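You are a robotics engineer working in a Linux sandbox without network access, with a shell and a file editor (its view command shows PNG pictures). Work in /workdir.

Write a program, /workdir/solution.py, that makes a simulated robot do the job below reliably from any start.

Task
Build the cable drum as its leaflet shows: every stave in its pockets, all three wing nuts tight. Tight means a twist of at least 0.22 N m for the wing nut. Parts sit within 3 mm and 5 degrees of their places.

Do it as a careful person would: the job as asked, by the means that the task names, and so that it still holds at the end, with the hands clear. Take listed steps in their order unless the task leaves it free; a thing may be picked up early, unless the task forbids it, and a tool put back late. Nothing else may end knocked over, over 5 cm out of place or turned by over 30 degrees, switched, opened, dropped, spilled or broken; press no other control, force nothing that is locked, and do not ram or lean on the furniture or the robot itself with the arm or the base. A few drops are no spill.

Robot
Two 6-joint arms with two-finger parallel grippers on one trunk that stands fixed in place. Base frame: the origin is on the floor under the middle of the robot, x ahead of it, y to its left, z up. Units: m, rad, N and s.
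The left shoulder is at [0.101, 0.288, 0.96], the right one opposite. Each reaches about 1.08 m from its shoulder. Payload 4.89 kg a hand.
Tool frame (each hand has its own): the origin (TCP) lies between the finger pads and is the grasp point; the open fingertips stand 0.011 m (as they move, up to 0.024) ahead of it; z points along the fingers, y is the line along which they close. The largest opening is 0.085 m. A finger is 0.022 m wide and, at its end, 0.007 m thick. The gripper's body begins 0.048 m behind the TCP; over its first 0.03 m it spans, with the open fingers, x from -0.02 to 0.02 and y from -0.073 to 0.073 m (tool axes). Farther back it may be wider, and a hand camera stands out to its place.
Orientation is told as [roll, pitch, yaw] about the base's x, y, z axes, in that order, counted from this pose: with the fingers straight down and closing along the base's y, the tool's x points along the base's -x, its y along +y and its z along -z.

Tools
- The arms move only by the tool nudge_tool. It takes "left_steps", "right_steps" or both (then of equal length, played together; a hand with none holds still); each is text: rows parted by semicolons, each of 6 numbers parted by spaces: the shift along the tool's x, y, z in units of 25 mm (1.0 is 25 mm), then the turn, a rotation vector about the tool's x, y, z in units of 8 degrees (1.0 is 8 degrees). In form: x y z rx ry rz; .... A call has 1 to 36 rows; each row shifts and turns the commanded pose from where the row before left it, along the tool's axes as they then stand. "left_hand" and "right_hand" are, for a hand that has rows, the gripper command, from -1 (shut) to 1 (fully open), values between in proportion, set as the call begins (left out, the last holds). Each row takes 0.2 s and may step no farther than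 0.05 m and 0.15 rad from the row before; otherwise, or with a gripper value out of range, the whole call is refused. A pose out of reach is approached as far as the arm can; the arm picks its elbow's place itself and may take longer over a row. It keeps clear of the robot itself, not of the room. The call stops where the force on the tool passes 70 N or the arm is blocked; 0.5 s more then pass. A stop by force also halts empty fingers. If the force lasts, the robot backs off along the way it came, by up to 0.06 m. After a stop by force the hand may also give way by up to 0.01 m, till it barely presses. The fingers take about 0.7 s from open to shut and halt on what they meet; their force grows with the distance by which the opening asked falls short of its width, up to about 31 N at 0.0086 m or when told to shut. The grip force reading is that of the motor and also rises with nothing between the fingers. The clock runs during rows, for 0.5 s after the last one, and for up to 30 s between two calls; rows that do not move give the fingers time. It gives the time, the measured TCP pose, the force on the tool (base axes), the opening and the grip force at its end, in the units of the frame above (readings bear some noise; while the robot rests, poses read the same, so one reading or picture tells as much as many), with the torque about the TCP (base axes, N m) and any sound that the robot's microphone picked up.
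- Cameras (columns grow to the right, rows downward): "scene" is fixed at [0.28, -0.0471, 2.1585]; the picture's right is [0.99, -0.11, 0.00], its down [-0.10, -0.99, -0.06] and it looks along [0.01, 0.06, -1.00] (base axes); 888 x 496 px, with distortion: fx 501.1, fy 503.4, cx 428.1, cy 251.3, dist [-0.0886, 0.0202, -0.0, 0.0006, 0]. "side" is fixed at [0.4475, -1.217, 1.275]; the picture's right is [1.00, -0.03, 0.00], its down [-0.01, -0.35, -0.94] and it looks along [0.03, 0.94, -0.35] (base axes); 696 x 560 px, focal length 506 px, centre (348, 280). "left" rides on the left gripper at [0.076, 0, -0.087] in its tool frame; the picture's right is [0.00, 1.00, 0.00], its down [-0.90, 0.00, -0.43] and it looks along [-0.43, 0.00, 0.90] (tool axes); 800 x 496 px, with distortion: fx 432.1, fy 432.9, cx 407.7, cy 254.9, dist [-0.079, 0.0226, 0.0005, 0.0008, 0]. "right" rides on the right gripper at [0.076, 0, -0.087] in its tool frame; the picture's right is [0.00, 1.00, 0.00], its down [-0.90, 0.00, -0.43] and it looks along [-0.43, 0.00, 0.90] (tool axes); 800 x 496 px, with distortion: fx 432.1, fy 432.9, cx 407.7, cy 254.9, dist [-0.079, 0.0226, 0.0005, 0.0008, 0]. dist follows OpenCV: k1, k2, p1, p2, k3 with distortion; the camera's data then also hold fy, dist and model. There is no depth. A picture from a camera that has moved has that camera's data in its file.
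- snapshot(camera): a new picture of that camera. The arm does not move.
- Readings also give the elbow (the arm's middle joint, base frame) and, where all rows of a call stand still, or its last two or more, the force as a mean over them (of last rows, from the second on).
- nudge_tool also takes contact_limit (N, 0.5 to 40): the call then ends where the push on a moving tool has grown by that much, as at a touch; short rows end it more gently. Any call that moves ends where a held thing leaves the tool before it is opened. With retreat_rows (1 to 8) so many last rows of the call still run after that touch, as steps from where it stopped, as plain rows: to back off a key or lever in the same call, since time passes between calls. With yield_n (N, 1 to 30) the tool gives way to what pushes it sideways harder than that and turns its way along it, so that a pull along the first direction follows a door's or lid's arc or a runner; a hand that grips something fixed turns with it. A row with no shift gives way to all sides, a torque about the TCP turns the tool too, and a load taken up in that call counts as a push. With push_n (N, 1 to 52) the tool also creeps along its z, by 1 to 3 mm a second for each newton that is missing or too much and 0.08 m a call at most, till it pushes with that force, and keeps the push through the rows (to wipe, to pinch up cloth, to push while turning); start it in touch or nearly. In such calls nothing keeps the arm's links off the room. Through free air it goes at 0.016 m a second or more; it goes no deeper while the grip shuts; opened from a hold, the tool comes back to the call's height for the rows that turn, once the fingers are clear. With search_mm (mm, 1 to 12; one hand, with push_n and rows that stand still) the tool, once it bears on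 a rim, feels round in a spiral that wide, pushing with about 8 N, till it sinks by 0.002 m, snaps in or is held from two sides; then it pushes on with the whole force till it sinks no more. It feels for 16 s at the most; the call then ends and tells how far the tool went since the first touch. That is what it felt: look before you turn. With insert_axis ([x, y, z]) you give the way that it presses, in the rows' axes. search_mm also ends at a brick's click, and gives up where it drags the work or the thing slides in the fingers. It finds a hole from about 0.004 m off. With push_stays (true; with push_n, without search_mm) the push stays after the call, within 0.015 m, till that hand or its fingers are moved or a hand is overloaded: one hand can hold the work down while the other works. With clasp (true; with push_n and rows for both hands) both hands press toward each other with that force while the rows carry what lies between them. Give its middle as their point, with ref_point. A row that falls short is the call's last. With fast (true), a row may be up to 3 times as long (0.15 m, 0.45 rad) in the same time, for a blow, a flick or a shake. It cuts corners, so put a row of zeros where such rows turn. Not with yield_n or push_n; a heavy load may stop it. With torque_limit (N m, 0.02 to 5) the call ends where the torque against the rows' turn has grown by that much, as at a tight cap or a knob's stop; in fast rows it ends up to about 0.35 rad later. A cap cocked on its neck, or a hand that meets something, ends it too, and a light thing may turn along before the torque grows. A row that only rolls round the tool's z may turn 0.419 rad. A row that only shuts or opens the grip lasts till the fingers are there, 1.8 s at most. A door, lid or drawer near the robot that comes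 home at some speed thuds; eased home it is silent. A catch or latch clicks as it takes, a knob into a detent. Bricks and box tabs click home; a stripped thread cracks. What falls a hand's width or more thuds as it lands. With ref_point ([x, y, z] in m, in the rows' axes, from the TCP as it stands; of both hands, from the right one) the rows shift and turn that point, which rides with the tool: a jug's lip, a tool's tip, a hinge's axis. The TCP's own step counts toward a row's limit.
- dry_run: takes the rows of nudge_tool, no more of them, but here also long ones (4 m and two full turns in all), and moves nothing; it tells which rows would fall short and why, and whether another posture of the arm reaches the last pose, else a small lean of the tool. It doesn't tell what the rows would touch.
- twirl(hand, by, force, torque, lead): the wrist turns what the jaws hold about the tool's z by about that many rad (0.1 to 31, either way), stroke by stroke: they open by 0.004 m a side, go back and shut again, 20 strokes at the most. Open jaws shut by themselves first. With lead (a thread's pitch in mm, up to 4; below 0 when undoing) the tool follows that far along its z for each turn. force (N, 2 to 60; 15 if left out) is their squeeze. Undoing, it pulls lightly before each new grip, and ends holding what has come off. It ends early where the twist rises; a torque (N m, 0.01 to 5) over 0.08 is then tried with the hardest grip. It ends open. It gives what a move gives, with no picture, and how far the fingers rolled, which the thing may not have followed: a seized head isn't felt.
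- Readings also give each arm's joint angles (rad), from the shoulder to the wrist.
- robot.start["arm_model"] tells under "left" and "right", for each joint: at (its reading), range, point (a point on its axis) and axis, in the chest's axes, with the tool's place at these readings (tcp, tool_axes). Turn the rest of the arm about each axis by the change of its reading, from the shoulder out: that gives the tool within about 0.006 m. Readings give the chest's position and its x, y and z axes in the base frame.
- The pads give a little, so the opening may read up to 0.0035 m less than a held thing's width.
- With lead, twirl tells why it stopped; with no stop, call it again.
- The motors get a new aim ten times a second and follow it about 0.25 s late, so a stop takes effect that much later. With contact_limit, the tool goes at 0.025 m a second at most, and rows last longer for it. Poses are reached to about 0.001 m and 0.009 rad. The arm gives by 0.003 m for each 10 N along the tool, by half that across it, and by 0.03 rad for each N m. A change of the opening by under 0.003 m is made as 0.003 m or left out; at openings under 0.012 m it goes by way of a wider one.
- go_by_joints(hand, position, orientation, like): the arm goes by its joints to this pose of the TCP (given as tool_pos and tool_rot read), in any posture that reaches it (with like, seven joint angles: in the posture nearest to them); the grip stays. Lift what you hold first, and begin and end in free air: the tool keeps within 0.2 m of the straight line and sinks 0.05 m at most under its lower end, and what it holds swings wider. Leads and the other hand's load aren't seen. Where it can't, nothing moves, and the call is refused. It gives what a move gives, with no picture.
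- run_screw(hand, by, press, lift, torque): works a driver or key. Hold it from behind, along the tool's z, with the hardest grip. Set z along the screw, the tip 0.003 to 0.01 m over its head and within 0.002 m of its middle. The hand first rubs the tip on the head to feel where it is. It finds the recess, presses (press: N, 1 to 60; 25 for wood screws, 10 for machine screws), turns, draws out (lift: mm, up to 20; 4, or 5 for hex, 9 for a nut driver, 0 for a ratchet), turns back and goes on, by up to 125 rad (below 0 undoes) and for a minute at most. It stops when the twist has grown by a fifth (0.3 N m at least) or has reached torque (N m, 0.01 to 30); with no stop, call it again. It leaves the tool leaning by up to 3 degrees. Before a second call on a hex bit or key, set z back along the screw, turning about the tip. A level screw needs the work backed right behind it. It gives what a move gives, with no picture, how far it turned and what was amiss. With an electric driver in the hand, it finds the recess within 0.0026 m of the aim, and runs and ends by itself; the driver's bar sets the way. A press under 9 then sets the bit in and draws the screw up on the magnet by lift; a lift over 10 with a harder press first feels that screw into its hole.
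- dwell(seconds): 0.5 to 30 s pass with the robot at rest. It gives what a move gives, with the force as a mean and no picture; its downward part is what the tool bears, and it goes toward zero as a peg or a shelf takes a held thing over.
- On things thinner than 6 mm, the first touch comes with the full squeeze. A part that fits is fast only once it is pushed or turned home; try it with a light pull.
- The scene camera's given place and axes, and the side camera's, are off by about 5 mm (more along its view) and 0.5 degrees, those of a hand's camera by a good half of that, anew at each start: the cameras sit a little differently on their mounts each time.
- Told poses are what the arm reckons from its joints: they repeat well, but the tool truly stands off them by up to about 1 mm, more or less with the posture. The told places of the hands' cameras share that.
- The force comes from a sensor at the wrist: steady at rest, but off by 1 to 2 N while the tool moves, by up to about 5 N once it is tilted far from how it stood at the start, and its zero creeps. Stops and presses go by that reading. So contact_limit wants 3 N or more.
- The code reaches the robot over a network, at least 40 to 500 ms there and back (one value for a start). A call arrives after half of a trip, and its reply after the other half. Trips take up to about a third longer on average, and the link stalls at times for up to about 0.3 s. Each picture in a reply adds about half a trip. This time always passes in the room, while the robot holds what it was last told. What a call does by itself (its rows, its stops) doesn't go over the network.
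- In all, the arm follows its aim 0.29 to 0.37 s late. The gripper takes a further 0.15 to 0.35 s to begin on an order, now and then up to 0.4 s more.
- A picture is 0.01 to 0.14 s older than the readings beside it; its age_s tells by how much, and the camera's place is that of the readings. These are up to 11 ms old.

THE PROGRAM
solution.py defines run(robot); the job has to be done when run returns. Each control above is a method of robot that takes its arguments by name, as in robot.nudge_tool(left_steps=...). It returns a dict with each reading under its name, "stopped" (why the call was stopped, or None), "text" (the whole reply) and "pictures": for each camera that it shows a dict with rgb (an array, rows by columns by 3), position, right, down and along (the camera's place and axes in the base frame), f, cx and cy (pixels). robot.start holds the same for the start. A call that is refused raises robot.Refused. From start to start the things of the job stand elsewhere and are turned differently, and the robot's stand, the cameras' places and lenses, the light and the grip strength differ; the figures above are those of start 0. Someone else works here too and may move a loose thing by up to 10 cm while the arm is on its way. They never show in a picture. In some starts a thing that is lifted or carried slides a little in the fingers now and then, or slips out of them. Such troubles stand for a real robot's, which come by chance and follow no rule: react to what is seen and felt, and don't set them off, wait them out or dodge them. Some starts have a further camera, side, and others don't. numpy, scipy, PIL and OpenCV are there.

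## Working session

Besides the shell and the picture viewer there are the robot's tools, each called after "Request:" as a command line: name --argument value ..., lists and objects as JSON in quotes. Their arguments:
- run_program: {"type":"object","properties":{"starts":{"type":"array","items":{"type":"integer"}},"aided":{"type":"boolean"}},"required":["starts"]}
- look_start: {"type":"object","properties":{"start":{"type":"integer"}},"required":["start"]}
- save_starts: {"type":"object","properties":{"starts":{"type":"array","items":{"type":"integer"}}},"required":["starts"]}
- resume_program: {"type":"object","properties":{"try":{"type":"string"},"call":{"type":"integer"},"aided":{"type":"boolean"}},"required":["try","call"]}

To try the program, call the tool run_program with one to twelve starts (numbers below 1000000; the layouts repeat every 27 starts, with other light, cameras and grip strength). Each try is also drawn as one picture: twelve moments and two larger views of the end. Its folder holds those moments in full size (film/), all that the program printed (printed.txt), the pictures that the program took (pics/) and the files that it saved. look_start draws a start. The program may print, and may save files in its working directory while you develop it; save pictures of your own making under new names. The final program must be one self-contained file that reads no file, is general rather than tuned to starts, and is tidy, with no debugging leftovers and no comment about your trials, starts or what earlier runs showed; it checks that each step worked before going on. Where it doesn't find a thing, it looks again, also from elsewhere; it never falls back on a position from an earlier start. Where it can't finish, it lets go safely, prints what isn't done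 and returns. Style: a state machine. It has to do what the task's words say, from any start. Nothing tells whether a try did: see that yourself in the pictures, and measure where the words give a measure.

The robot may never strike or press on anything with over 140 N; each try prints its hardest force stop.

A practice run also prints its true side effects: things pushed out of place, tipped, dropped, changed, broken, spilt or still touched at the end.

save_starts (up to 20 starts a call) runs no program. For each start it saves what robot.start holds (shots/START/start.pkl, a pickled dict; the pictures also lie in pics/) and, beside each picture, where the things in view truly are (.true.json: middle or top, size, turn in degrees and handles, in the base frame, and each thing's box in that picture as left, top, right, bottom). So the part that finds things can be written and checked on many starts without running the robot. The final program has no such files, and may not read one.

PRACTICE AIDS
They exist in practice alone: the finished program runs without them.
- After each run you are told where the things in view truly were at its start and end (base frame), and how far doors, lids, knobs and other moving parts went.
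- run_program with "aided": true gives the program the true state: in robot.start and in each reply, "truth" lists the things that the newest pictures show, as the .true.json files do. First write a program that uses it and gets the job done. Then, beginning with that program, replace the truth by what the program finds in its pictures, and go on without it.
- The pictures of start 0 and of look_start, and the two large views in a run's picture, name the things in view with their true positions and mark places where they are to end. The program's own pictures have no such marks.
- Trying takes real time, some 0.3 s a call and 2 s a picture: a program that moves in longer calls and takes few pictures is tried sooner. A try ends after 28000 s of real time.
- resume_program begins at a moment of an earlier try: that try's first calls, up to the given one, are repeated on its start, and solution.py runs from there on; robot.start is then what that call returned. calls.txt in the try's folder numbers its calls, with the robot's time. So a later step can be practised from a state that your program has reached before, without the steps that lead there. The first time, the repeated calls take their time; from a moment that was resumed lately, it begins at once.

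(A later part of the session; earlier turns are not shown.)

```bash
cd /workdir; cat src/g_job.py
```

```text
# ---------------------------------------------------------------- the job
class State(Enum):
    SURVEY = auto()
    CHOOSE = auto()
    MOVE_BASE = auto()
    SIGHT_BOLTS = auto()
    PICK = auto()
    STAGE = auto()
    SET_STAVE = auto()
    SET_COVER = auto()
    SET_WASHER = auto()
    START_NUT = auto()
    RUN_NUT = auto()
    TIGHTEN_NUT = auto()
    INSPECT = auto()
    RECOVER = auto()
    LEAVE = auto()
    REPORT = auto()
    END = auto()


BUILDS = {"stave": State.SET_STAVE, "cover": State.SET_COVER, "washer": State.SET_WASHER, "nut": State.START_NUT}
PARK = {side: Pose(flip @ (0.48, -0.42, 1.06), DOWN) for side, flip in MIRROR.items()}
# Where the hands look from, round by round: x, y, z, then heading and tilt in degrees.
ROUNDS = [{"right": [(0.68, -0.14, 1.08, 0, 0), (0.8, -0.2, 1.08, 0, 8), (0.68, -0.4, 1.08, 0, 0)],
           "left": [(0.68, 0.4, 1.08, 0, 0), (0.86, 0.36, 1.08, 0, 8), (0.82, 0.12, 1.08, 0, 15), (0.68, 0.12, 1.08, 0, 0)]},
          {"right": [(0.74, -0.46, 1.06, 20, 5), (0.86, -0.3, 1.06, 20, 15), (0.8, -0.06, 1.06, 10, 18), (0.64, -0.24, 1.06, 0, 0)],
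           "left": [(0.74, 0.46, 1.06, -20, 5), (0.92, 0.3, 1.06, 0, 22), (0.76, 0.02, 1.06, -10, 10), (0.62, 0.24, 1.06, 0, 0)]},
          {"right": [(0.94, -0.36, 1.02, 150, -20), (0.9, -0.08, 1.02, 150, -20)],
           "left": [(0.96, 0.42, 1.02, -150, -20), (0.88, 0.26, 1.02, -150, -22), (0.86, 0.06, 1.02, -150, -22)]}]
SNUG, TIGHT = 0.15, 0.3         # N m; the task asks for 0.22
LAST_ROLL = ROLL_LIMIT - 0.2
PATIENCE, TROUBLE_COST = 130, 10    # steps without progress, and how many of them a trouble counts for


class Job:
    def __init__(self, robot):
        readings = dict(robot.start)
        self.arms = {side: Arm(robot, side, readings) for side in MIRROR}
        self.bench = Bench()
        self.transfer = None
        self.surveys = self.progress = self.effort = 0
        self.done = False

    def step(self, state):
        """Run one state and give the next."""
        try:
            following = getattr(self, state.name.lower())()
        except Exception as trouble:
            print(f"{state.name}: {trouble}")
            self.effort += TROUBLE_COST
            following = State.REPORT if state is State.LEAVE else State.RECOVER
        self.effort += 1
        if self.bench.progress > self.progress:
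            self.progress, self.effort, self.bench.failed_grasps = self.bench.progress, 0, []
        given_up = self.effort > PATIENCE and state in (State.RECOVER, State.CHOOSE)
        return State.LEAVE if given_up else following

    # ------------------------------------------------------------ shared actions
    def travel(self, arm, goal, opening=None):
        hang = 0.0
        if arm.load:
            corners = arm.load.held(np.concatenate(PIECES[arm.load.kind]))
            hang = -min((corners @ pose.R[2]).min() for pose in [arm.pose] + arm.line(arm.pose, goal, 1))
        arm.travel(goal, self.bench.height_for(hang) if self.bench.base else PARK[arm.side].p[2], opening)

    def park(self, arm):
        if apart(arm.pose.p, PARK[arm.side].p) > 0.06:
            self.travel(arm, PARK[arm.side])

    def use(self, side):
        """This arm, with the other one out of its way."""
        for arm in self.arms.values():
            if arm.side != side:
                self.park(arm)
        return self.arms[side]

    def use_nearest(self, point):
        return self.use(min(MIRROR, key=lambda side: apart(self.arms[side].pose.p, point)))

    def look_from(self, vantages):
        views = []
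        for side in vantages:
            arm, shots = self.use(side), []
            for x, y, z, yaw, tilt in vantages[side]:
                self.travel(arm, drawn_in(side, Pose((x, y, z), facing(deg(yaw), deg(tilt)))), OPEN)
                shots.append(arm.shoot())
            if arm.mount is None:
                arm.calibrate([shot[0] for shot in shots])
            views += map(arm.view, shots)
        return views

    def look_at_drum(self, arm):
        self.travel(arm, Pose(self.bench.base.middle + EX * 0.01, DOWN).at_height(self.bench.height_for()), OPEN)
        return arm.look()

    def feel_bench(self):
        """Touch the mat with the fingertips to learn its height."""
        side = sides_by_distance(self.bench.rack.middle)[0]
        terrain = Terrain(self.bench)
        for spot in terrain.spots(side, self.bench.base.middle, 0.01):
            tool = Pose(spot + EZ * fingertip(0.02), DOWN)
            if terrain.admits(side, tool, 0.02, MARGINS[0]):
                arm = self.use(side)
                self.travel(arm, tool.raised(0.02), 0.02)
                touched = arm.feel(tool.raised(-0.01), 4, 0.002)
                z = arm.pose.p[2] - fingertip(arm.reading("width"))
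                arm.move(hover(side, arm.pose))
                if touched and abs(z - spot[2]) < 0.006:
                    self.bench.z, self.bench.z_felt = z, True
                    return
        raise Trouble("the bench top could not be felt")

    def set_down(self, arm, goal):
        """Put the load on the bench, carrying it low where the way is free, and see that it stays so."""
        above = hover(arm.side, arm.aim(goal))
        if Terrain(self.bench).lets_pass(arm.side, arm.line(arm.pose, above, 0.01), arm.load):
            arm.move(above)
        else:
            self.travel(arm, above)
        arm.check_load(arm.look())
        arm.move(drawn_in(arm.side, arm.aim(goal).raised(0.015)), step=0.015)
        arm.feel(arm.aim(goal).raised(-0.008), 5)
        part = settled(arm.load.kind, Pose([*arm.carried.p[:2], goal.p[2]], goal.R))
        if part.kind == "cover":
            self.bench.cover = part
        else:
            self.bench.loose.append(part)
        arm.move(arm.pose.raised(0.0005))
        arm.let_go()
        part.pose = self.bench.refit(part, arm.look())

    def feel_round(self, arm, goal, entry, force, spacing):
        """Lower the load toward its place again and again, keeping near where it sank most; yields how high it stops."""
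        shifts, best, lowest = [ORIGIN, *ring(6) * spacing, *ring(12) * 2 * spacing], ORIGIN, np.inf
        for _ in range(14):
            shift = shifts.pop(np.argmin(apart(shifts, best) + 0.1 * apart(shifts, ORIGIN)))
            height = arm.touch_down(goal.moved(shift), entry, force)
            yield height
            if height < lowest - 0.0006:
                best, lowest = shift, height

    def seat(self, arm, goal, entry, force, spacing):
        """Lower the load into its place. Where it stops early, it may also have slid in the fingers."""
        for _ in range(3):
            for height in self.feel_round(arm, goal, entry, force, spacing):
                if height < -0.0035:
                    raise Trouble(f"the {arm.load.kind} finds no seat")
                if height < 0.0035:
                    return
                believed = arm.carried
                arm.check_load(arm.look())
                if np.linalg.norm(arm.carried.p - believed.p) > 0.002:
                    break
            else:
                break
        raise Trouble(f"the {arm.load.kind} does not go into its place")

    def over_bolt(self, arm, index, spins):
        """Hold the load over a bolt in the first of these turns that the wrist allows; gives the load's pose on the top flange."""
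        bench = self.bench
        over = bench.on_bolt(index, BOLT_OUT + 0.03)
        spin = next((a for a in spins if reachable(arm.side, arm.aim(over.spun(a)))), None)
        if spin is None:
            raise Trouble("the bolt is out of reach")
        self.travel(arm, arm.aim(over.spun(spin)))
        view = arm.look()
        arm.check_load(view)
        return bench.find_bolt(index, view.behind(solids_of([Part(arm.load.kind, arm.carried)]), 1)).spun(spin)

    def come_round_nut(self, index, turn, opening, tips_at):
        """Bring the fingers round the nut on a bolt, turned so to its wings, with their tips at the height that tips_at gives."""
        above = Pose(self.bench.on_bolt(index, BUSH_H + 0.025 + HOVER).p, DOWN)
        arm = self.use_nearest(above.p)
        if np.linalg.norm(arm.pose.p - above.p) > 0.012:
            self.travel(arm, above, NUT_SPAN + 0.01)
        nut = self.bench.find_nut(index, arm.look())
        tools = [Pose(nut.p, facing(nut.yaw + turn + a)).at_height(tips_at(nut) + fingertip(opening - 0.01)) for a in angles(2)]
        tool = min(tools, key=lambda t: abs(posture(arm.side, t).roll + LAST_ROLL - np.pi / 2))
        arm.move(tool.at_height(arm.pose.p[2]), opening)
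        arm.lower(tool)
        return arm, tool

    # ------------------------------------------------------------ states
    def survey(self):
        """Look all over the bench, from more places as long as a part is missing."""
        bench, views, first = self.bench, [], self.surveys % 2
        self.surveys += 1
        for vantages in (ROUNDS[first], ROUNDS[1 - first], ROUNDS[2]):
            views += self.look_from(vantages)
            bench.update(views)
            if not bench.z_felt:
                self.feel_bench()
                bench.update(views)
            if bench.cover_in_the_way or all(bench.missing(kind) <= 0 for kind in ("stave", "washer", "nut")):
                break
        return State.CHOOSE

    def choose(self):
        """The next step in the leaflet's order."""
        bench = self.bench
        if bench.cover_in_the_way:
            side, cover, grasp, _ = self.plan_cover()
            self.transfer = Transfer(side, cover, grasp, resting_place(bench, side, cover, grasp))
            return State.PICK
        if not bench.covered:
            site = building_site(bench)
            self.transfer = plan_clearing(bench, bench.base.middle if site is None else site)
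            if self.transfer:
                return State.PICK
            if site is not None:
                return State.MOVE_BASE
            if len(bench.filled) < len(POCKETS):
                return self.fetch("stave")
            self.transfer = self.plan_cover()
            return State.SIGHT_BOLTS
        if len(bench.washered) < len(BOLTS):
            return self.fetch("washer")
        if bench.nutted - bench.snug:
            return State.RUN_NUT
        if len(bench.nutted) < len(BOLTS):
            return self.fetch("nut")
        return State.TIGHTEN_NUT if bench.snug - bench.tight else State.INSPECT

    def plan_cover(self):
        transfer = plan_pick(self.bench, [self.bench.cover], self.arms)
        if transfer is None:
            self.bench.failed_grasps = []
            raise Trouble("no hand can get at the top flange")
        return transfer

    def fetch(self, kind):
        """Plan to pick a part of this kind, or first to bring one to where it can be picked. Staves out of the rack go first."""
        bench = self.bench
        parts = sorted(bench.spare(kind), key=lambda p: apart(p.middle, bench.base.middle))
        for group in ([p for p in parts if not bench.racked(p)], [p for p in parts if bench.racked(p)]):
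            self.transfer = plan_pick(bench, group, self.arms) or next(filter(None, (plan_staging(bench, p) for p in group)), None)
            if self.transfer:
                return State.PICK
        bench.failed_grasps = []
        raise Trouble(f"no {kind} is in sight and in reach")

    def move_base(self):
        """Drag the base by one of its bolts."""
        bench = self.bench
        site = building_site(bench)
        side, handle, R = plan_drag(bench, site)
        arm = self.use(side)
        self.travel(arm, drawn_in(side, Pose(bench.base.pose(handle), R).raised(0.07)), 0.034)
        bench.refit_base([arm.look()])
        arm.lower(Pose(bench.base.pose(handle), R))
        arm.grip(0)
        if not arm.holds(2 * BOLT_R):
            raise Trouble("the fingers missed the bolt")
        path = drag_path(bench.base.pose, handle, site)
        arm.play([Pose(pose(handle), R).at_height(arm.pose.p[2]) for pose in path[1:] + path[-1:]])
        if not arm.holds(2 * BOLT_R):
            raise Trouble("the base flange did not follow")
        arm.grip(0.034)
        arm.move(arm.pose.raised(0.09))
        views = [arm.look()]
        bench.base.pose = best_guess(views, BASE, around(path[-1], (0, 0.021, 0.003), (1, 0.021, 0.003), (5, deg(16), deg(2))), 0.003, 60)
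        bench.refit_base(views)
        return State.CHOOSE

    def sight_bolts(self):
        """The top flange will hide the bolts from the hand that carries it, so that hand looks at them first."""
        self.bench.refit_bolts([self.look_at_drum(self.use(self.transfer.side))])
        return State.PICK

    def pick(self):
        """Look at the part from just above, close on it and lift it clear."""
        bench, (side, part, grasp, goal) = self.bench, self.transfer
        arm, expected = self.use(side), part.pose
        bench.failed_grasps.append(grasp.tool)
        self.travel(arm, hover(side, grasp.tool), grasp.opening)
        part.pose = bench.refit(part, arm.look())
        if np.linalg.norm(part.pose.p - expected.p) > 0.006 or part.pose.angle_to(expected) > deg(12):
            return State.CHOOSE
        tool = part.pose @ expected.inv() @ grasp.tool
        arm.lower(tool)
        if part.kind == "nut" and abs(part.roll) > 0.1 and grasp.width == NUT_SPAN:
            arm.skim(grasp.width)
        arm.grip(0)
        if not arm.holds(grasp.width, grasp.slack):
            raise Trouble(f"the fingers missed the {part.kind}")
        bench.failed_grasps.pop()
        bench.loose = [other for other in bench.loose if other is not part]
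        held = tool.inv() @ part.pose
        held.p[::2] = (arm.pose.inv() @ part.pose).p[::2]       # across the pads the fingers have centred it
        arm.take_over(part.kind, held)
        arm.rise()
        return State.STAGE if goal else BUILDS[part.kind]

    def stage(self):
        """Where the top flange has lain on the drum, it may have knocked the staves."""
        self.set_down(self.arms[self.transfer.side], self.transfer.goal)
        return State.SURVEY if self.transfer.part.kind == "cover" else State.CHOOSE

    def set_stave(self):
        """The camera looks from the side of the ring that is still open. The full ring is checked by a survey."""
        bench, arm = self.bench, self.arms[self.transfer.side]
        index = bench.next_pocket()

        def cost(flip):
            tool = arm.aim(bench.pocket(index).spun(flip))
            return abs(posture(arm.side, tool).roll) > ROLL_LIMIT - 0.15, tool.R[:, 0] @ bench.pocket(index).R[:, 0] < 0

        flip = min(angles(2), key=cost)
        self.travel(arm, drawn_in(arm.side, arm.aim(bench.pocket(index).spun(flip).at_height(bench.height_for(STAVE_L / 2)))))
        view = arm.look()
        arm.check_load(view)
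        bench.refit_base([view], [Part("stave", arm.carried)])
        goal = bench.pocket(index).spun(flip)
        arm.move(arm.aim(goal.raised(0.03)), step=0.03)
        if arm.feel(arm.aim(goal.raised(0.013)), 8, 0.005):
            raise Trouble("something lies over the pocket")
        self.seat(arm, goal, 0.013, 8, 0.0015)
        bench.filled.add(index)
        arm.let_go(0.01)
        return State.CHOOSE if len(bench.filled) < len(POCKETS) else State.SURVEY

    def set_cover(self):
        bench, arm = self.bench, self.arms[self.transfer.side]
        goal = min((bench.base.pose.spun(a).raised(COVER_H) for a in angles(3)), key=arm.carried.angle_to)
        entry = BOLT_OUT + FLANGE_T + 0.004
        self.travel(arm, arm.aim(goal.raised(entry + 0.012)))
        arm.check_load(arm.look())
        self.seat(arm, goal, entry, 10, 0.0016)
        bench.covered = True
        bench.move_drum(bench.base.pose)
        arm.let_go(0.016)
        bench.refit_drum(self.look_at_drum(arm))
        return State.CHOOSE

    def set_washer(self):
        """The fingers close along the rim, clear of the bush."""
        bench, arm = self.bench, self.arms[self.transfer.side]
        index = min(set(range(len(BOLTS))) - bench.washered)
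        inward = heading(-BOLTS[index]) - arm.load.held.inv().yaw
        self.seat(arm, self.over_bolt(arm, index, inward + deg([0, 25, -25, 50, -50])), BOLT_OUT + 0.003, 5, 0.0015)
        bench.washered.add(index)
        arm.let_go(0.01)
        return State.CHOOSE

    def start_nut(self):
        """Feel for where the nut sinks onto the bolt's tip, and give it its first turn."""
        bench, arm = self.bench, self.arms[self.transfer.side]
        index = min(set(range(len(BOLTS))) - bench.nutted)
        spins = sorted(angles(48), key=lambda a: abs(posture(arm.side, arm.aim(bench.on_bolt(index).spun(a))).roll + LAST_ROLL - 0.05))
        on_tip = self.over_bolt(arm, index, spins).raised(BOLT_OUT)
        if arm.load.held.lean > deg(7):
            raise Trouble("the nut sits askew in the fingers")
        beside = arm.touch_down(on_tip.moved(on_tip.R[:, 0] * 0.0035), 0.003, 4)
        if abs(beside) > 0.0025 or not any(height < beside - 0.0016 for height in self.feel_round(arm, on_tip, 0.003, 4, 0.0011)):
            raise Trouble("the nut does not sink onto the bolt")
        nut = Pose(arm.carried.p, on_tip.R).raised(-0.0006)
        arm.move(arm.aim(nut))
        first = arm.roll
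        way = [arm.aim(nut.spun(-a).raised(-a * PITCH / (2 * np.pi))) for a in np.arange(0.135, LAST_ROLL - first, 0.135)]
        if arm.play(way, torque_limit=0.25):
            arm.move(arm.aim(nut))
            if not arm.feel(arm.pose.raised(0.01), 6):
                raise Trouble("the nut jams on the bolt")
        bench.nutted.add(index)
        arm.let_go(0.01)
        return State.CHOOSE

    def run_nut(self):
        """Half turns by the wing tips, with the fingertips just over the bush, until the nut bears."""
        bench, opening = self.bench, NUT_SPAN + 0.01
        index = min(bench.nutted - bench.snug)
        arm, tool = self.come_round_nut(index, np.pi / 2, opening, lambda nut: bench.on_bolt(index, BUSH_H + 0.0035).p[2])
        for _ in range(16):
            bears = arm.turn(LAST_ROLL - arm.roll, 0, torque_limit=SNUG)
            if not arm.holds(NUT_SPAN):
                raise Trouble("the fingers slipped off the wings")
            if bears:
                break
            arm.turn(-np.pi, opening)
            arm.settle(Pose(tool.p, facing(arm.pose.yaw + np.pi)), 0.0006)
        arm.let_go(0.01)
        nut = bench.find_nut(index, arm.look())
        down = nut.p[2] < bench.on_bolt(index, WASHER_T + 0.003).p[2]
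        if bears and down:
            bench.snug.add(index)
        elif not bears and not down:
            print("The nut has not caught the thread.")
            bench.nutted.remove(index)
            bench.loose.append(Part("nut", nut))
        return State.CHOOSE

    def tighten_nut(self):
        """The last twist is given with the pads flat on the wings, just over the hub."""
        bench = self.bench
        index = min(bench.snug - bench.tight)
        seat = bench.on_bolt(index, WASHER_T).p[2]
        arm, _ = self.come_round_nut(index, 0, 0.018, lambda nut: max(nut.p[2], seat) + 0.0125)
        arm.grip(0)
        if not arm.holds(WING_T):
            raise Trouble("the fingers missed the wings")
        idle, tight = arm.twist, False
        arm.turn(LAST_ROLL - 0.15 - arm.roll, step=0.14, torque_limit=TIGHT - 0.03)
        while not tight and arm.roll < LAST_ROLL and arm.holds(WING_T + 0.002, 0.006):
            arm.turn(0.12)
            tight = arm.twist - idle > TIGHT
        arm.let_go(0.014)
        if tight and bench.find_nut(index, arm.look()).p[2] > seat + 0.003:
            raise Trouble("the nut is tight before it is down")
        if tight:
            bench.tight.add(index)
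        return State.CHOOSE

    def inspect(self):
        """A last look: the top flange lies on the drum, and every bolt has its washer and its nut."""
        bench = self.bench
        view = self.look_at_drum(self.use_nearest(bench.base.middle))
        bench.refit_drum(view)
        bench.update_bolts([view])
        self.done = len(bench.washered & bench.tight) == len(BOLTS)
        return State.LEAVE if self.done else State.SURVEY

    def recover(self):
        """Put down what a hand still holds and get clear; then everything is looked at anew."""
        for arm in self.arms.values():
            if arm.load and arm.reading("width") > 0.003:
                part = Part(arm.load.kind, arm.carried)
                arm.take_over(part.kind, arm.pose.inv() @ part.pose)
                self.set_down(arm, resting_place(self.bench, arm.side, part, Grasp(arm.pose, arm.load.width, arm.load.width + 0.012)))
            elif arm.load or arm.reading("finger_force") > 5:
                arm.let_go(0.008)
            elif self.bench.base and arm.pose.p[2] < self.bench.height_for() - 0.01:
                arm.rise()
        return State.SURVEY

    def leave(self):
        """Take both hands away; what one still holds is lowered until it bears."""
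        for arm in self.arms.values():
            if arm.load:
                arm.load = None
                arm.feel(arm.pose.at_height(self.bench.z), 5, 0.005)
                arm.let_go()
            self.park(arm)
        return State.REPORT

    def report(self):
        bench = self.bench
        print("The drum is built." if self.done else
              f"Not done: {9 - len(bench.filled)} staves, {1 - bench.covered} top flange, {3 - len(bench.washered)} washers "
              f"and {3 - len(bench.nutted)} nuts are not in place; {3 - len(bench.tight)} nuts are not tight.")
        return State.END


def run(robot):
    job, state = Job(robot), State.SURVEY
    while state is not State.END:
        state = job.step(state)
```

```bash
cd /workdir; cat src/a_geom.py src/f_arm.py
```

```text
"""Build the cable drum: base flange, nine staves, top flange, three washers, three wing nuts."""
import copy
import functools
import itertools
from collections import namedtuple
from enum import Enum, auto

import cv2
import numpy as np
from scipy.spatial import ConvexHull
from scipy.spatial.transform import Rotation

deg = np.radians
ORIGIN = np.zeros(3)
EX, EY, EZ = np.eye(3)
LEVEL = EX + EY


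class Trouble(Exception):
    """A step went wrong; the message says how."""


# ---------------------------------------------------------------- the kit (m)
FLANGE_R, FLANGE_T, AXLE_R = 0.125, 0.015, 0.0128
POCKET_R, POCKET_L, POCKET_W, POCKET_D = 0.0753, 0.047, 0.0129, 0.008
BOLT_CIRCLE, BOLT_R, TIP_R, BOLT_H, HOLE_R, PITCH = 0.0503, 0.004, 0.003, 0.117, 0.0049, 0.00125
BUSH_R, BUSH_BORE, BUSH_H = 0.020, 0.013, 0.016
STAVE_W, STAVE_T, STAVE_L, BEVEL, BEVEL_L = 0.046, 0.012, 0.100, 0.0019, 0.003
RACK_STEP, RACK_HALF, RACK_H, RACK_FLOOR = (0.072, 0.055), (0.105, 0.071), 0.021, 0.006
WASHER_R, WASHER_T, WASHER_BORE = 0.014, 0.008, 0.0045
NUT_SPAN, NUT_R, NUT_H, NUT_WIDEST, WING_T = 0.038, 0.008, 0.021, 0.0145, 0.0044
WING_W, WING_END, WING_ACROSS = 0.0096, np.array([0.0166, 0, 0.0191]), np.array([0.848, 0, -0.53])
COVER_H = STAVE_L - 2 * POCKET_D + FLANGE_T     # top face of the top flange over that of the base
BOLT_OUT = BOLT_H - COVER_H                     # how far the bolts stand out of the top flange


# ---------------------------------------------------------------- poses
def rot(v):
    return Rotation.from_rotvec(v).as_matrix()


def rx(a):
    return rot(EX * a)


def ry(a):
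    return rot(EY * a)


def rz(a):
    return rot(EZ * a)


def wrap(a, period=2 * np.pi):
    return (a + period / 2) % period - period / 2


def unit(v):
    return v / np.linalg.norm(v, axis=-1, keepdims=True)


def heading(v):
    return np.arctan2(v[1], v[0])


def outward(a):
    return np.array([np.cos(a), np.sin(a), 0.0])


def angles(n):
    return np.arange(n) * 2 * np.pi / n


def ring(n):
    return np.array([outward(a) for a in angles(n)])


def apart(a, b):
    """Distance over the ground."""
    return np.linalg.norm(np.asarray(a)[..., :2] - np.asarray(b)[..., :2], axis=-1)


def swing(a, b):
    """Rotation vector of the shortest turn from direction a to direction b."""
    axis = np.cross(a, b)
    s = np.linalg.norm(axis)
    return np.zeros(3) if s < 1e-9 else axis / s * np.arctan2(s, a @ b)


def box(xs, ys, zs):
    return np.array([[x, y, z] for x in xs for y in ys for z in zs], float)


def cylinder(radius, low, high, centre=ORIGIN, n=24):
    return np.r_[ring(n) * radius + EZ * low, ring(n) * radius + EZ * high] + centre


class Pose:
    def __init__(self, p=(0, 0, 0), R=None):
        self.p = np.array(p, float)
        self.R = np.eye(3) if R is None else R

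    def __matmul__(self, other):
        return Pose(self.p + self.R @ other.p, self.R @ other.R)

    def __call__(self, points):
        return np.asarray(points, float) @ self.R.T + self.p

    def inv(self):
        return Pose(-self.R.T @ self.p, self.R.T)

    def moved(self, shift):
        return Pose(self.p + shift, self.R)

    def at_height(self, z):
        return Pose([self.p[0], self.p[1], z], self.R)

    def raised(self, by):
        return self.moved(EZ * by)

    def spun(self, angle):
        return Pose(self.p, self.R @ rz(angle))

    def nudged(self, twist):
        return self @ Pose(twist[:3], rot(twist[3:]))

    def angle_to(self, other):
        return Rotation.from_matrix(self.R.T @ other.R).magnitude()

    @property
    def yaw(self):
        return heading(self.R[:, 0])

    @property
    def lean(self):
        """Angle of the z axis to the vertical, whichever way it points."""
        return np.arccos(min(1.0, abs(self.R[2, 2])))


# A flange's pose: the middle of its top face, with x toward a bolt or a bolt hole.
BOLTS = ring(3) * BOLT_CIRCLE
POCKETS = [Pose(outward(a) * POCKET_R + EZ * (STAVE_L / 2 - POCKET_D), rz(a + np.pi / 2)) for a in angles(9) + deg(20)]
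SLOTS = [Pose([i * RACK_STEP[0], j * RACK_STEP[1], RACK_FLOOR + STAVE_L / 2]) for j in (-1, 0, 1) for i in (-1, 0, 1)]


# ---------------------------------------------------------------- the robot
DOWN = np.diag([-1.0, 1.0, -1.0])
MIRROR = {"right": np.eye(3), "left": np.diag([1.0, -1.0, 1.0])}
ARM_BASE = np.array([0.06, -0.42, 0.96])        # of the right arm; the left one mirrors it
SIDE, WRIST, HAND = 0.134, 0.100, 0.242
STRETCH, ROLL_LIMIT = 0.808, 3.0
OPEN, FINGER_HALF = 0.085, 0.011
CAMERA = Pose([0.076, 0, -0.087], ry(-np.arctan2(0.4306, 0.9025)) @ rz(np.pi / 2))


def facing(yaw=0.0, tilt=0.0):
    """Fingers down, then tilted toward the heading yaw; the camera rides on the side away from it."""
    return rz(yaw) @ ry(-tilt) @ DOWN


def fingertip(width):
    """How far the fingertips stand ahead of the TCP at this opening."""
    return np.sqrt(0.05715 ** 2 - (width / 2 - 0.0056) ** 2) - 0.0322


def finger_solids(width):
    """Pads, fingers and links as convex solids in the tool frame."""
    half, tip = width / 2, fingertip(width)
    solids = []
    for s in (1, -1):
        solids += [box((-FINGER_HALF, FINGER_HALF), (s * half, s * (half + 0.0068)), (tip - 0.038, tip)),
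                   np.r_[box((-0.008, 0.008), (s * (half + 0.005), s * (half + 0.012)), (tip - 0.009,)),
                         box((-0.014, 0.014), (s * (half + 0.003), s * (half + 0.022)), (tip - 0.052, tip - 0.036))],
                   np.r_[box((-0.02, 0.02), (s * (half + 0.002), s * (half + 0.022)), (tip - 0.055, tip - 0.043)),
                         box((-0.014, 0.014), (s * 0.03, s * (0.052 + half / 2)), (-0.065,))]]
    return solids


BODY = [box((-0.02, 0.02), (-0.073, 0.073), (-0.078, -0.048)), box((-0.055, 0.045), (-0.045, 0.045), (-0.16, -0.078)),
        CAMERA(box((-0.024, 0.024), (-0.024, 0.024), (-0.03, 0.003))), box((-0.05, 0.05), (-0.05, 0.05), (-0.3, -0.16))]

Posture = namedtuple("Posture", "stretch pitch bend roll wrists")


def posture(side, pose):
    """Elbow-up inverse kinematics, as far as planning needs it."""
    flip = MIRROR[side]
    R = flip @ pose.R @ flip
    outer = flip @ pose.p - HAND * R[:, 2]
    w = outer - ARM_BASE
    pan = heading(w) - np.arcsin(min(1.0, SIDE / np.hypot(w[0], w[1])))
    ahead, across = outward(pan), outward(pan + np.pi / 2)
    bend = np.arccos(np.clip(R[:, 2] @ across, -1, 1))
    dip = np.arctan2(-R[:, 2] @ ahead, -R[2, 2])
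    link = ahead * np.cos(dip) - EZ * np.sin(dip)
    inner = outer - WRIST * link
    stretch = np.hypot((inner - ARM_BASE) @ ahead, inner[2] - ARM_BASE[2])
    roll = np.arctan2(R[:, 1] @ link, -R[:, 0] @ link) * flip[1, 1]
    return Posture(stretch, dip, bend, roll, np.array([outer, inner, inner - SIDE * across]) @ flip)


def reachable(side, pose):
    q = posture(side, pose)
    return 0.3 < q.stretch < STRETCH and abs(q.roll) < ROLL_LIMIT and 0.45 < q.bend < 2.7 and -1.2 < q.pitch < 0.9


def drawn_in(side, pose):
    """The pose, drawn toward the arm's base as far as its reach demands."""
    inward = unit((MIRROR[side] @ ARM_BASE - pose.p) * LEVEL)
    for _ in range(5):
        excess = posture(side, pose).stretch - STRETCH
        if excess < 0:
            break
        pose = pose.moved(inward * (excess + 0.001))
    return pose


def distance_from(side, points):
    return apart(points, MIRROR[side] @ ARM_BASE)


def sides_by_distance(point):
    return sorted(MIRROR, key=lambda side: distance_from(side, point))


# ---------------------------------------------------------------- moving an arm
Load = namedtuple("Load", "kind held width")        # held: the part's pose in the tool frame
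# How a held part shows, how exactly it is gripped, and the ways (tool axis, reach, step) in which it may slide.
IN_HAND = {"stave": (STAVE, (0.0015, 0.0003, 0.0015, 0.005, 0.02, 0.005),
                     [(0, 0.008, 0.002), (2, 0.015, 0.0015), (4, deg(15), deg(3))]),
           "cover": (COVER, (0.001, 0.0005, 0.001, 0.005, 0.01, 0.03),
                     [(0, 0.006, 0.002), (2, 0.008, 0.002), (4, deg(12), deg(2)), (5, deg(16), deg(2))]),
           "washer": (WASHER, (0.001, 0.0003, 0.0003, 0, 0.005, 0), [(0, 0.008, 0.002)]),
           "nut": (NUT, (0.001, 0.0005, 0.0005, 0.01, 0.03, 0.03),
                   [(0, 0.006, 0.002), (2, 0.006, 0.002), (3, deg(12), deg(4)), (4, deg(20), deg(5)), (5, deg(12), deg(4))])}


class Arm:
    def __init__(self, robot, side, readings):
        self.robot, self.side, self.readings = robot, side, readings
        self.mount = self.balance = self.load = None

    def reading(self, name):
        return self.readings[f"{self.side}_{name}"]

    @property
    def pose(self):
        return Pose(self.reading("tool_pos"), Rotation.from_euler("xyz", self.reading("tool_rot")).as_matrix() @ DOWN)

    @property
    def roll(self):
        return posture(self.side, self.pose).roll

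    @property
    def twist(self):
        """Torque against a clockwise roll."""
        return -self.pose.R[:, 2] @ self.reading("wrist_torque")

    @property
    def carried(self):
        return self.pose @ self.load.held

    def holds(self, width, slack=0.004):
        return width - slack < self.reading("width") < width + 0.002

    def take_over(self, kind, held):
        self.load = Load(kind, held, self.reading("width") + 0.001)

    def aim(self, goal):
        """The tool pose that brings the load to this pose."""
        return goal @ self.load.held.inv()

    def line(self, start, goal, step):
        """Poses along a straight line, with the wrist rolling the way that its range allows."""
        lean = swing(start.R[:, 2], goal.R[:, 2])
        roll = heading(((rot(lean) @ start.R).T @ goal.R)[:, 0])
        by_wrist = posture(self.side, goal).roll - posture(self.side, start).roll
        roll += 2 * np.pi * np.round((by_wrist - roll) / (2 * np.pi))
        count = int(np.ceil(max(1, np.linalg.norm(goal.p - start.p) / step, np.hypot(np.linalg.norm(lean), roll) / 0.14)))
        return [Pose(start.p + (goal.p - start.p) * t, rot(lean * t) @ start.R @ rz(roll * t))
                for t in np.arange(1, count + 1) / count]

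    def play(self, poses, opening=None, **limits):
        """Send the poses as rows. True if one of the limits ended the move; any other stop is trouble."""
        hand = {} if opening is None else {self.side + "_hand": float(np.clip(2 * opening / OPEN - 1, -1, 1))}
        for first in range(0, len(poses), 36):
            batch = poses[first:first + 36]
            steps = [a.inv() @ b for a, b in zip([self.pose] + batch, batch)]
            rows = [np.r_[s.p / 0.025, Rotation.from_matrix(s.R).as_rotvec() / deg(8)] for s in steps]
            text = ";".join(" ".join(f"{v:.5f}" for v in row) for row in rows)
            self.readings.update(self.robot.nudge_tool(**{self.side + "_steps": text}, **hand, **limits))
            if self.load and not self.holds(self.load.width):
                raise Trouble(f"the {self.load.kind} has slipped")
            if self.readings["stopped"] and not limits:
                raise Trouble(self.readings["stopped"])
            if self.readings["stopped"]:
                return True
        return False

    def move(self, goal, opening=None, step=0.04):
        self.play(self.line(self.pose, goal, step) + [goal], opening)

    def settle(self, goal, within=0.0004):
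        """Go to a pose and correct the landing."""
        for _ in range(3):
            if apart(self.pose.p, goal.p) < within and abs(self.pose.p[2] - goal.p[2]) < 0.001 and self.pose.angle_to(goal) < 0.008:
                break
            self.move(goal)

    def travel(self, goal, height, opening=None):
        """Up to the height, across, and down to the goal. The fingers are set only once they are up."""
        up, over = (drawn_in(self.side, p.at_height(max(p.p[2], height))) for p in (self.pose, goal))
        if opening is not None and abs(opening - self.reading("width")) > 0.003 and up.p[2] > self.pose.p[2] + 0.015:
            self.move(up)
        way = [self.pose] + [up, up] * int(up.p[2] > self.pose.p[2] + 0.003)
        way += [drawn_in(self.side, p) for p in self.line(up, over, 0.04)]
        way += [over] * int(over.p[2] > goal.p[2] + 0.003) + [goal, goal]
        self.play([p for a, b in zip(way, way[1:]) for p in self.line(a, b, 0.045)], opening)
        if np.linalg.norm(self.pose.p - goal.p) > 0.004 or self.pose.angle_to(goal) > 0.03:
            self.move(goal)
        if np.linalg.norm(self.pose.p - goal.p) > 0.004:
            raise Trouble(f"the {self.side} hand fell short")

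    def feel(self, goal, force, step=0.003):
        """Go slowly; True if the tool touched something on the way."""
        return self.play(self.line(self.pose, goal, step) + [goal], contact_limit=force)

    def touch_down(self, goal, entry, force):
        """Lower the load from so high over this pose till it bears; gives how far above the pose that is."""
        aim = self.aim(goal)
        if self.pose.p[2] < aim.p[2] + entry - 0.002:
            self.move(self.pose.at_height(aim.p[2] + entry), step=0.01)
        self.settle(aim.raised(entry), 0.0005)
        self.feel(aim.raised(-0.006), force, 0.002 if entry < 0.005 else 0.003)
        return self.carried.p[2] - goal.p[2]

    def lower(self, goal):
        """Bring the open fingers down round a part."""
        if self.feel(goal, 6, 0.005):
            if self.pose.p[2] > goal.p[2] + 0.0025:
                raise Trouble("the fingers met something on their way down")
            goal = goal.at_height(self.pose.p[2] + 0.0007)
        self.settle(goal, 0.0007)

    def skim(self, width):
        """Feel for the ground, and stand so that the fingertips just reach it once they have closed to this width."""
        self.feel(self.pose.raised(-0.012), 4, 0.002)
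        self.settle(self.pose.raised(fingertip(width) - fingertip(self.reading("width")) - 0.0005), 0.0007)

    def grip(self, opening):
        self.play([self.pose], opening)

    def rise(self):
        """Straight up at first, then as the reach allows."""
        clear, end = lifted(self.pose, 0.018), hover(self.side, self.pose)
        self.play(self.line(self.pose, clear, 0.01) + self.line(clear, end, 0.02) + [end])

    def let_go(self, play=0.012):
        self.load = None
        self.grip(self.reading("width") + play)
        self.rise()

    def turn(self, angle, opening=None, step=0.41, **limits):
        """Set the fingers, then roll about the tool's axis."""
        count = int(np.ceil(abs(angle) / step))
        return self.play([self.pose.spun(angle * k / count) for k in range(opening is None, count + 1)], opening, **limits)

    def shoot(self):
        return self.robot.snapshot(camera=self.side)["pictures"][self.side], self.pose, self.reading("width")

    def view(self, shot):
        picture, pose, width = shot
        return View(picture, pose, self.mount, width, self.balance)

    def look(self):
        return self.view(self.shoot())

    def calibrate(self, pictures):
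        self.mount, self.balance = find_mount(pictures), find_balance(pictures)
        if self.mount is None or self.balance is None:
            self.mount = None
            raise Trouble(f"the {self.side} camera could not be calibrated")

    def check_load(self, view):
        """See how the load sits between the fingers, in case it has slid."""
        shape, slack, slides = IN_HAND[self.load.kind]
        pads = self.pose @ Pose(EZ * 0.015)
        found = track([view], shape, self.carried, slack, pads)
        slid = best_fit(track([view], shape, pose, slack, pads) for span in slides for pose in around(self.carried, span, frame=pads))
        if slid.support > max(0.8, found.support + 0.06):
            found = slid
        if found.support > 0.35:
            self.load = self.load._replace(held=self.pose.inv() @ found.pose)
```

```bash
cd /workdir; cat src/e_plan.py
```

```text
# ---------------------------------------------------------------- planning grasps and places
def skin(solids, spacing):
    """Points all over the faces of convex solids."""
    points = []
    for corners in solids:
        for a, b, c in corners[ConvexHull(corners).simplices]:
            n = int(max(np.linalg.norm(b - a), np.linalg.norm(c - a)) / spacing) + 1
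            points += [a + (b - a) * i / n + (c - a) * j / n for i in range(n + 1) for j in range(n + 1 - i)]
    points = np.array(points)
    return points[np.unique(np.round(points / spacing * 1.5), axis=0, return_index=True)[1]]


BODY_SKIN = skin(BODY, 0.01)
WRIST_SKIN = 0.065 * np.concatenate([ring(12) * np.cos(a) - EZ * np.sin(a) for a in deg([0, 25, 50, 80])])
MARGINS = (0.008, 0.004, 0.0015)
HOVER = 0.045
Grasp = namedtuple("Grasp", "tool width opening slack", defaults=[0.004])   # slack: how much narrower the part may prove
Transfer = namedtuple("Transfer", "side part grasp goal")                   # without a goal the part is built in


@functools.lru_cache(maxsize=None)
def finger_skin(opening):
    return skin(finger_solids(opening), 0.004)


def lifted(pose, by):
    """The tool pose moved up in the plane of the pads."""
    return pose.moved(unit(EZ - pose.R[2, 1] * pose.R[:, 1]) * by)


def hover(side, pose):
    return drawn_in(side, lifted(pose, HOVER))


class Terrain:
    """The heights that a hand has to stay above."""

    def __init__(self, bench, without=None, reserved=()):
        self.bench, self.height, self.known_spots = bench, bench.height_for(), {}
        parts = [part for part in bench.parts() if part is not without]
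        floors = PLAN.heights([solids_of([part])[0] for part in parts if part.is_floor])
        others = [solid for part in parts for solid in solids_of([part])[part.is_floor:]]
        others = np.maximum(bench.clutter, PLAN.heights(others + list(reserved)))
        self.things = np.maximum(floors, others)
        sides = PLAN.xy[bench.table][:, 1]
        beside = (PLAN.xy[..., 1] > sides.max() + 0.13) | (PLAN.xy[..., 1] < sides.min() - 0.13)
        ground = np.where(beside, 2.0, bench.z * PLAN.grown(bench.table.astype(np.uint8), 0.01))
        self.tops = {m: np.max([ground, PLAN.grown(floors, m), PLAN.grown(others, m) + m], axis=0) for m in MARGINS}

    def is_under(self, points, margin):
        return (points[:, 2] > self.tops[margin][PLAN.index(points)] - 0.0015).all()

    def clears(self, side, pose, opening, margin):
        wrists = (posture(side, pose).wrists[:, None] + WRIST_SKIN).reshape(-1, 3)
        return self.is_under(np.r_[pose(finger_skin(round(opening, 3))), pose(BODY_SKIN) - EZ * 0.01, wrists], margin)

    def lets_pass(self, side, poses, load):
        """Whether the hand can carry its load through these poses, well above everything."""
        points = load.held(skin(PIECES[load.kind], 0.006))
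        return all(reachable(side, pose) and self.clears(side, pose.raised(-0.02), load.width, MARGINS[0])
                   and self.is_under(pose.raised(-0.02)(points), MARGINS[0]) for pose in poses)

    def admits(self, side, pose, opening, margin):
        """Whether the hand can come down to this pose and leave it again."""
        if not reachable(side, pose) or not self.clears(side, pose, opening, margin):
            return False
        low = hover(side, pose)
        high = drawn_in(side, low.at_height(max(low.p[2], self.height)))
        way = [low, high] + [low.moved((end.p - low.p) * t) for end in (pose, high) for t in (0.3, 0.6)]
        return reachable(side, high) and all(self.clears(side, p, opening, margin) for p in way if apart(p.p, pose.p) > 1e-4)

    def spots(self, side, near, radius):
        key = side, tuple(near), round(radius, 3)
        if key not in self.known_spots:
            self.known_spots[key] = self.find_spots(*key)
        return self.known_spots[key]

    def find_spots(self, side, near, radius):
        """Free places on the mat within easy reach, the best first."""
        low = PLAN.room((self.things == 0) & self.bench.table)
        tall = PLAN.room(self.things < self.bench.z + 0.05)
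        cost = (apart(PLAN.xy, near) - 4 * np.minimum(low, radius + 0.04) - 2 * np.minimum(tall, 0.14)
                - 4 * np.minimum(PLAN.room(self.bench.table), 0.11))
        suits = (low > radius + 0.014) & (tall > 0.08) & (distance_from(side, PLAN.xy) < 0.82)
        return [np.array([*PLAN.xy[cell], self.bench.z]) for cell in PLAN.peaks(np.where(suits, 2 - cost, 0), 0, 0.04)]


def low_grasp(point, axis, tilt, width, play=0.012):
    """Close along this axis on a point, with the pads' lowest corner 7 mm under it."""
    inset = np.interp(abs(tilt), deg([0, 30, 45, 60]), [FINGER_HALF, 0.007, 0.00535, 0.00406])
    back = (0.007 - inset * np.sin(abs(tilt))) / np.cos(tilt)
    R = rz(heading(axis) - np.pi / 2) @ rx(np.arcsin(axis[2])) @ facing(0, tilt)
    return Grasp(Pose(point - R @ (np.sign(tilt) * (FINGER_HALF - inset), 0, fingertip(width) - back), R), width, width + play)


def comes_round(grasp, part):
    """Whether the open fingers get down to this grasp without touching the part itself."""
    fingers = finger_skin(grasp.opening)
    points = part.pose.inv()(np.concatenate([lifted(grasp.tool, by)(fingers[fingers[:, 2] > -0.02]) for by in (0, 0.005, 0.01, 0.015)]))
    return all((np.c_[points, np.ones(len(points))] @ ConvexHull(piece).equations.T).max(1).min() > 0.0008 for piece in PIECES[part.kind])


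def fitting_grasps(part):
    """Grasps from above, in which the part can be built in."""
    if part.kind == "cover":
        grasps = [low_grasp(EZ * 0.0095, outward(deg(90 + a) - part.pose.yaw), deg(t), 2 * BUSH_R, 0.02)
                  for t in (0, 20) for a in (0, 30, -30, 60, -60)]
    elif not part.upright:
        grasps = []
    elif part.kind == "washer":
        grasps = [low_grasp(EZ * WASHER_T, axis, 0, 2 * WASHER_R) for axis in ring(12)]
    elif part.kind == "nut":
        grasps = [low_grasp(EZ * 0.0115, axis, 0, NUT_SPAN) for axis in ring(2)]
    else:
        grasps = [Grasp(Pose((aside, 0, STAVE_L / 2 + up), facing(a, deg(t))), STAVE_T, opening)
                  for up, opening, asides in ((0, 0.03, [0]), (0.008, 0.021, [0, 0.012, -0.012])) for aside in asides
                  for t in (0, 7, -7, 14, -14) for a in angles(2)]
    return [grasp._replace(tool=part.pose @ grasp.tool) for grasp in grasps]


def carrying_grasps(part):
    """Any grasps of a loose part, the safest first."""
    pose, lowest = part.pose, part.corners[:, 2].min() + 0.008

    def low(points, axes, tilts, width):
        return [low_grasp(np.maximum(p, (-np.inf, -np.inf, lowest)), s * axis, deg(t), width)
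                for p in points for t in tilts for axis in axes for s in (1, -1)]

    def level(axis):
        return [unit(axis * LEVEL)] if abs(axis[2]) < 0.35 else []

    if part.kind == "washer":
        axes = ring(36)[:18] if part.upright else level(pose.R[:, 0])
        return low([part.middle], axes, (0, -15, -25, -35, -45, 20, -55), 2 * WASHER_R)
    if part.kind == "nut":
        rolled, tips, wings = abs(part.roll) > 0.1, pose(EZ * NUT_WIDEST), level(pose.R[:, 0])        # a low tip needs a level pad
        by_tips = low([tips], wings, (0,) if rolled else (0, 15, 30, -30, -40, -50, 40, -15, -60), NUT_SPAN)
        aside = [tips + shift * np.cross(EZ, axis) for axis in wings for shift in (0, 0.006, -0.006)]
        by_tips += [g._replace(opening=NUT_SPAN + 0.007) for g in low(aside, wings, (0,) if rolled else (0, -8, 8, -15, 15), NUT_SPAN)]
        by_hub = low([pose(EZ * 0.005)], level(pose.R[:, 1]), (0, -25, 25, -45), 2 * NUT_R)
        tilts = (0, -12, 12, -25, 25, -40, 40, -55)
        by_wing = [g._replace(opening=0.017) for s in sorted((1, -1), key=lambda s: -s * part.roll)
                   for g in low([pose(WING_END * (s, 1, 1))], level(pose.R @ (WING_ACROSS * (s, 1, 1))), tilts, WING_W)]
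        by_ends = [g._replace(slack=0.012) for g in low([part.middle], level(pose.R[:, 2]), tilts, NUT_H)]
        return by_tips + by_hub + [g for g in by_wing + by_ends if comes_round(g, part)]
    points = [pose(EZ * along) for along in (0, 0.02, -0.02, 0.035, -0.035)]
    grasps = [grasp for axis, width in zip(pose.R.T, (STAVE_W, STAVE_T)) if abs(axis[2]) < 0.75
              for grasp in low(points, [axis], (0, -45, -55, 35, -20, 20, -35, 45), width)]
    grasps = [g for g in grasps if g.tool.inv()(part.corners)[:, 2].min() > -0.04]
    return [g._replace(tool=lifted(g.tool, by)) for by in (0, 0.003) for g in grasps]


def rests(part):
    """The ways in which a part may be put down, in ranks: to stand, to lie, and as it is."""
    ranks = {"washer": [[rx(tilt) for tilt in deg([0, 30, 50])]],
             "nut": [[rx(tilt) @ rz(part.roll) for tilt in tilts] for tilts in (deg([0, 15, 30]), (NUT_TIPPED, deg(90), deg(150)))] + [[part.pose.R]],
             "stave": [[rx(0), rx(np.pi)], [turn(deg(a)) for turn in (rx, ry) for a in (90, -90)]]}[part.kind]
    return [[rested(part.kind, R) for R in rank] for rank in ranks]


def settled(kind, pose):
    """The part once it is let go in this pose: a washer that leans falls flat, a nut rocks onto its base or its hub."""
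    part, tilt = Part(kind, pose), np.arccos(np.clip(pose.R[2, 2], -1, 1))
    if deg(5) < pose.lean < deg({"washer": 60, "nut": 35}.get(kind, 0)):
        ground = part.corners[:, 2].min()
        pivot = part.corners[part.corners[:, 2] < ground + 0.001].mean(0)
        turn = rot(unit(np.cross(EZ, pose.R[:, 2])) * ((0 if tilt < np.pi / 2 else NUT_TIPPED) - tilt))
        part.pose = Pose(pivot + turn @ (pose.p - pivot), turn @ pose.R)
        part.pose = part.pose.raised(ground - part.corners[:, 2].min())
    return part


def within(grasp, part, rank):
    """Those of the rests into which the part can be put in this grasp, with the hand off the bench."""
    def stays_off(tool):
        return (tool.R[2, 2] < -0.45 and abs(tool.R[2, 1]) < 0.3
                and tool(finger_skin(grasp.width))[:, 2].min() > -0.0005 and tool(BODY_SKIN)[:, 2].min() > 0.01)

    return [rest for rest in rank if stays_off(rest @ part.pose.inv() @ grasp.tool)]


def promising(bench, grasps):
    """Those grasps that have not failed twice."""
    return [g for g in grasps if sum(np.linalg.norm(g.tool.p - t.p) < 0.004 and g.tool.angle_to(t) < 0.1 for t in bench.failed_grasps) < 2]


def plan_pick(bench, parts, arms):
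    """The best of these parts to build in as it stands, with hand and grasp; None if there is none."""
    for margin in MARGINS[:3 if parts and parts[0].kind == "stave" else 2]:
        for part in parts:
            terrain = Terrain(bench, part)
            for side in sides_by_distance(part.middle):
                def cost(grasp):
                    tilt = np.arccos(min(1.0, -grasp.tool.R[:, 2] @ part.pose.R[:, 2]))
                    return 100 * tilt - 5000 * grasp.opening + abs(posture(side, grasp.tool).roll - arms[side].roll)

                for grasp in sorted(promising(bench, fitting_grasps(part)), key=cost):
                    if terrain.admits(side, grasp.tool, grasp.opening, margin):
                        return Transfer(side, part, grasp, None)
    return None


def placings(terrain, side, part, grasp, rank):
    """Yields poses on free spots of the mat in which the hand can leave the part, the best first."""
    def awkwardness(goal):
        q = posture(side, goal @ hand)
        return abs(q.roll - roll) + 2 * abs(q.bend - np.pi / 2) + 2 * max(q.pitch, 0)

    hand, roll = part.pose.inv() @ grasp.tool, posture(side, grasp.tool).roll
    for rest in within(grasp, part, rank):
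        for spot in terrain.spots(side, part.middle, apart(Part(part.kind, rest).corners, ORIGIN).max()):
            for goal in sorted((Pose(spot, rz(a)) @ rest for a in angles(16)), key=awkwardness):
                if terrain.admits(side, goal @ hand, grasp.opening, MARGINS[0]):
                    yield goal


def resting_place(bench, side, part, grasp):
    """Where to put down a part that a hand holds."""
    if part.kind == "cover":
        return Pose(bench.cover_home.p, rz(part.pose.yaw))
    terrain = Terrain(bench)
    for rank in rests(part):
        for goal in placings(terrain, side, part, grasp, rank):
            return goal
    raise Trouble(f"there is no room to put the {part.kind} down")


def plan_staging(bench, part, reserved=(), urgent=True):
    """How to bring a part to a free spot: standing it up if that can be done in one go, else a step toward that."""
    here, there, ranks = Terrain(bench, part), Terrain(bench, part, reserved), rests(part)

    def handy(side, staged, rank):
        """Whether the next step can be taken from there."""
        grasps = fitting_grasps(staged) or (g for g in carrying_grasps(staged) if any(within(g, staged, r) for r in ranks[:rank]))
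        return any(there.admits(side, g.tool, g.opening, MARGINS[0]) for g in grasps)

    grasps = promising(bench, carrying_grasps(part) + fitting_grasps(part))
    for margins in (MARGINS[:2], MARGINS[2:])[:1 + urgent]:
        for rank, margin, side in itertools.product(range(len(ranks)), margins, sides_by_distance(part.middle)):
            usable = (g for g in grasps if here.admits(side, g.tool, g.opening, margin) and within(g, part, ranks[rank]))
            for grasp in itertools.islice(usable, 12):
                for goal in itertools.islice(placings(there, side, part, grasp, ranks[rank]), 40):
                    if handy(side, settled(part.kind, goal), rank):
                        return Transfer(side, part, grasp, goal)
    return None


def plan_unblocking(bench, part):
    """Plan to take a stave out of the ring again, where the ring keeps the hand from a part; None if that is no help."""
    bare = copy.copy(bench)
    bare.filled = set()
    wanted = bench.filled and plan_staging(bare, part)
    if not wanted:
        return None
    fingers = wanted.grasp.tool(finger_skin(wanted.grasp.opening))
    index = min(bench.filled, key=lambda i: apart(fingers, bench.pocket(i).p).min())
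    bench.filled.remove(index)
    bench.loose.append(Part("stave", bench.pocket(index)))
    return plan_staging(bench, bench.loose[-1])


def plan_clearing(bench, site):
    """Plan to move a part off a flange, out of the base's way, or from near or behind the drum to be; None if none needs it."""
    way = np.linspace(bench.base.middle, site, 12)
    reserved = [cylinder(FLANGE_R, 0, COVER_H, site)] + [cylinder(FLANGE_R + 0.01, -FLANGE_T, 0, p) for p in way]
    for part in sorted(bench.loose, key=lambda p: (-round(p.middle[2], 2), apart(p.middle, site))):
        on_cover = apart(part.middle, bench.cover.middle) < FLANGE_R + 0.01
        near = apart(part.middle, site) < FLANGE_R + (0.05 if part.kind == "washer" else 0.075)
        in_the_way = apart(way, part.middle).min() < FLANGE_R + 0.032 < apart(way[0], part.middle) + 0.002
        far = min(distance_from(side, part.middle) for side in MIRROR) > 0.9
        if (on_cover or near or in_the_way or far) and not (part.kind == "stave" and part.upright):
            urgent = on_cover or near or in_the_way or len(bench.filled) == len(POCKETS)
            if transfer := plan_staging(bench, part, reserved, urgent) or near and plan_unblocking(bench, part):
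                return transfer
    return None


def building_site(bench):
    """Where to drag the base so that both hands reach all round it; None if it stands well."""
    others = np.maximum(bench.clutter, PLAN.heights(solids_of([bench.cover, bench.rack])))
    shortfall = np.max([*(distance_from(side, PLAN.xy) - 0.82 for side in MIRROR),
                        FLANGE_R - 0.006 - PLAN.room(bench.table), FLANGE_R + 0.006 - PLAN.room(others == 0)], axis=0)
    if shortfall[PLAN.index(bench.base.middle)] <= max(0, shortfall.min() + 0.006) + (0.02 if bench.filled else 0):
        return None
    cost = np.maximum(shortfall, -0.012) + 0.02 * apart(PLAN.xy, bench.base.middle) - 0.05 * PLAN.room(bench.table)
    return np.array([*PLAN.xy[np.unravel_index(cost.argmin(), PLAN.shape)], bench.base.middle[2]])


def drag_path(base, handle, site):
    """The base's poses as it is dragged by a point of a bolt: it slides along and turns after the bolt."""
    count = int(np.ceil(apart(base.p, site) / 0.014))
    step, poses = (site - base.p) / count, [base]
    for _ in range(count):
        poses.append(poses[-1].moved(step).spun(np.cross(poses[-1].R @ handle, step)[2] / 0.088 ** 2))
    return poses


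def plan_drag(bench, site):
    """Hand, point of a bolt and turn of the tool with which to drag the base to the site."""
    base, terrain = bench.base.pose, Terrain(bench, bench.base)
    handles = sorted(BOLTS + EZ * (BOLT_H + (0.007 if bench.filled else -0.02)), key=lambda h: apart(base(h), site))
    yaws = sorted(angles(12), key=lambda a: abs(np.cos(a - heading(site - base.p))) + abs(wrap(a)) / 4)
    for tilt, handle in itertools.product(deg([0, 15, 30]), handles[:2]):
        for side, yaw in itertools.product(sides_by_distance(base(handle)), yaws):
            R = facing(yaw, -tilt)
            if all(terrain.admits(side, Pose(end(handle), R), 0.03, MARGINS[1]) for end in (base, drag_path(base, handle, site)[-1])):
                return side, handle, R
    raise Trouble("no hand can get at the base flange")
```

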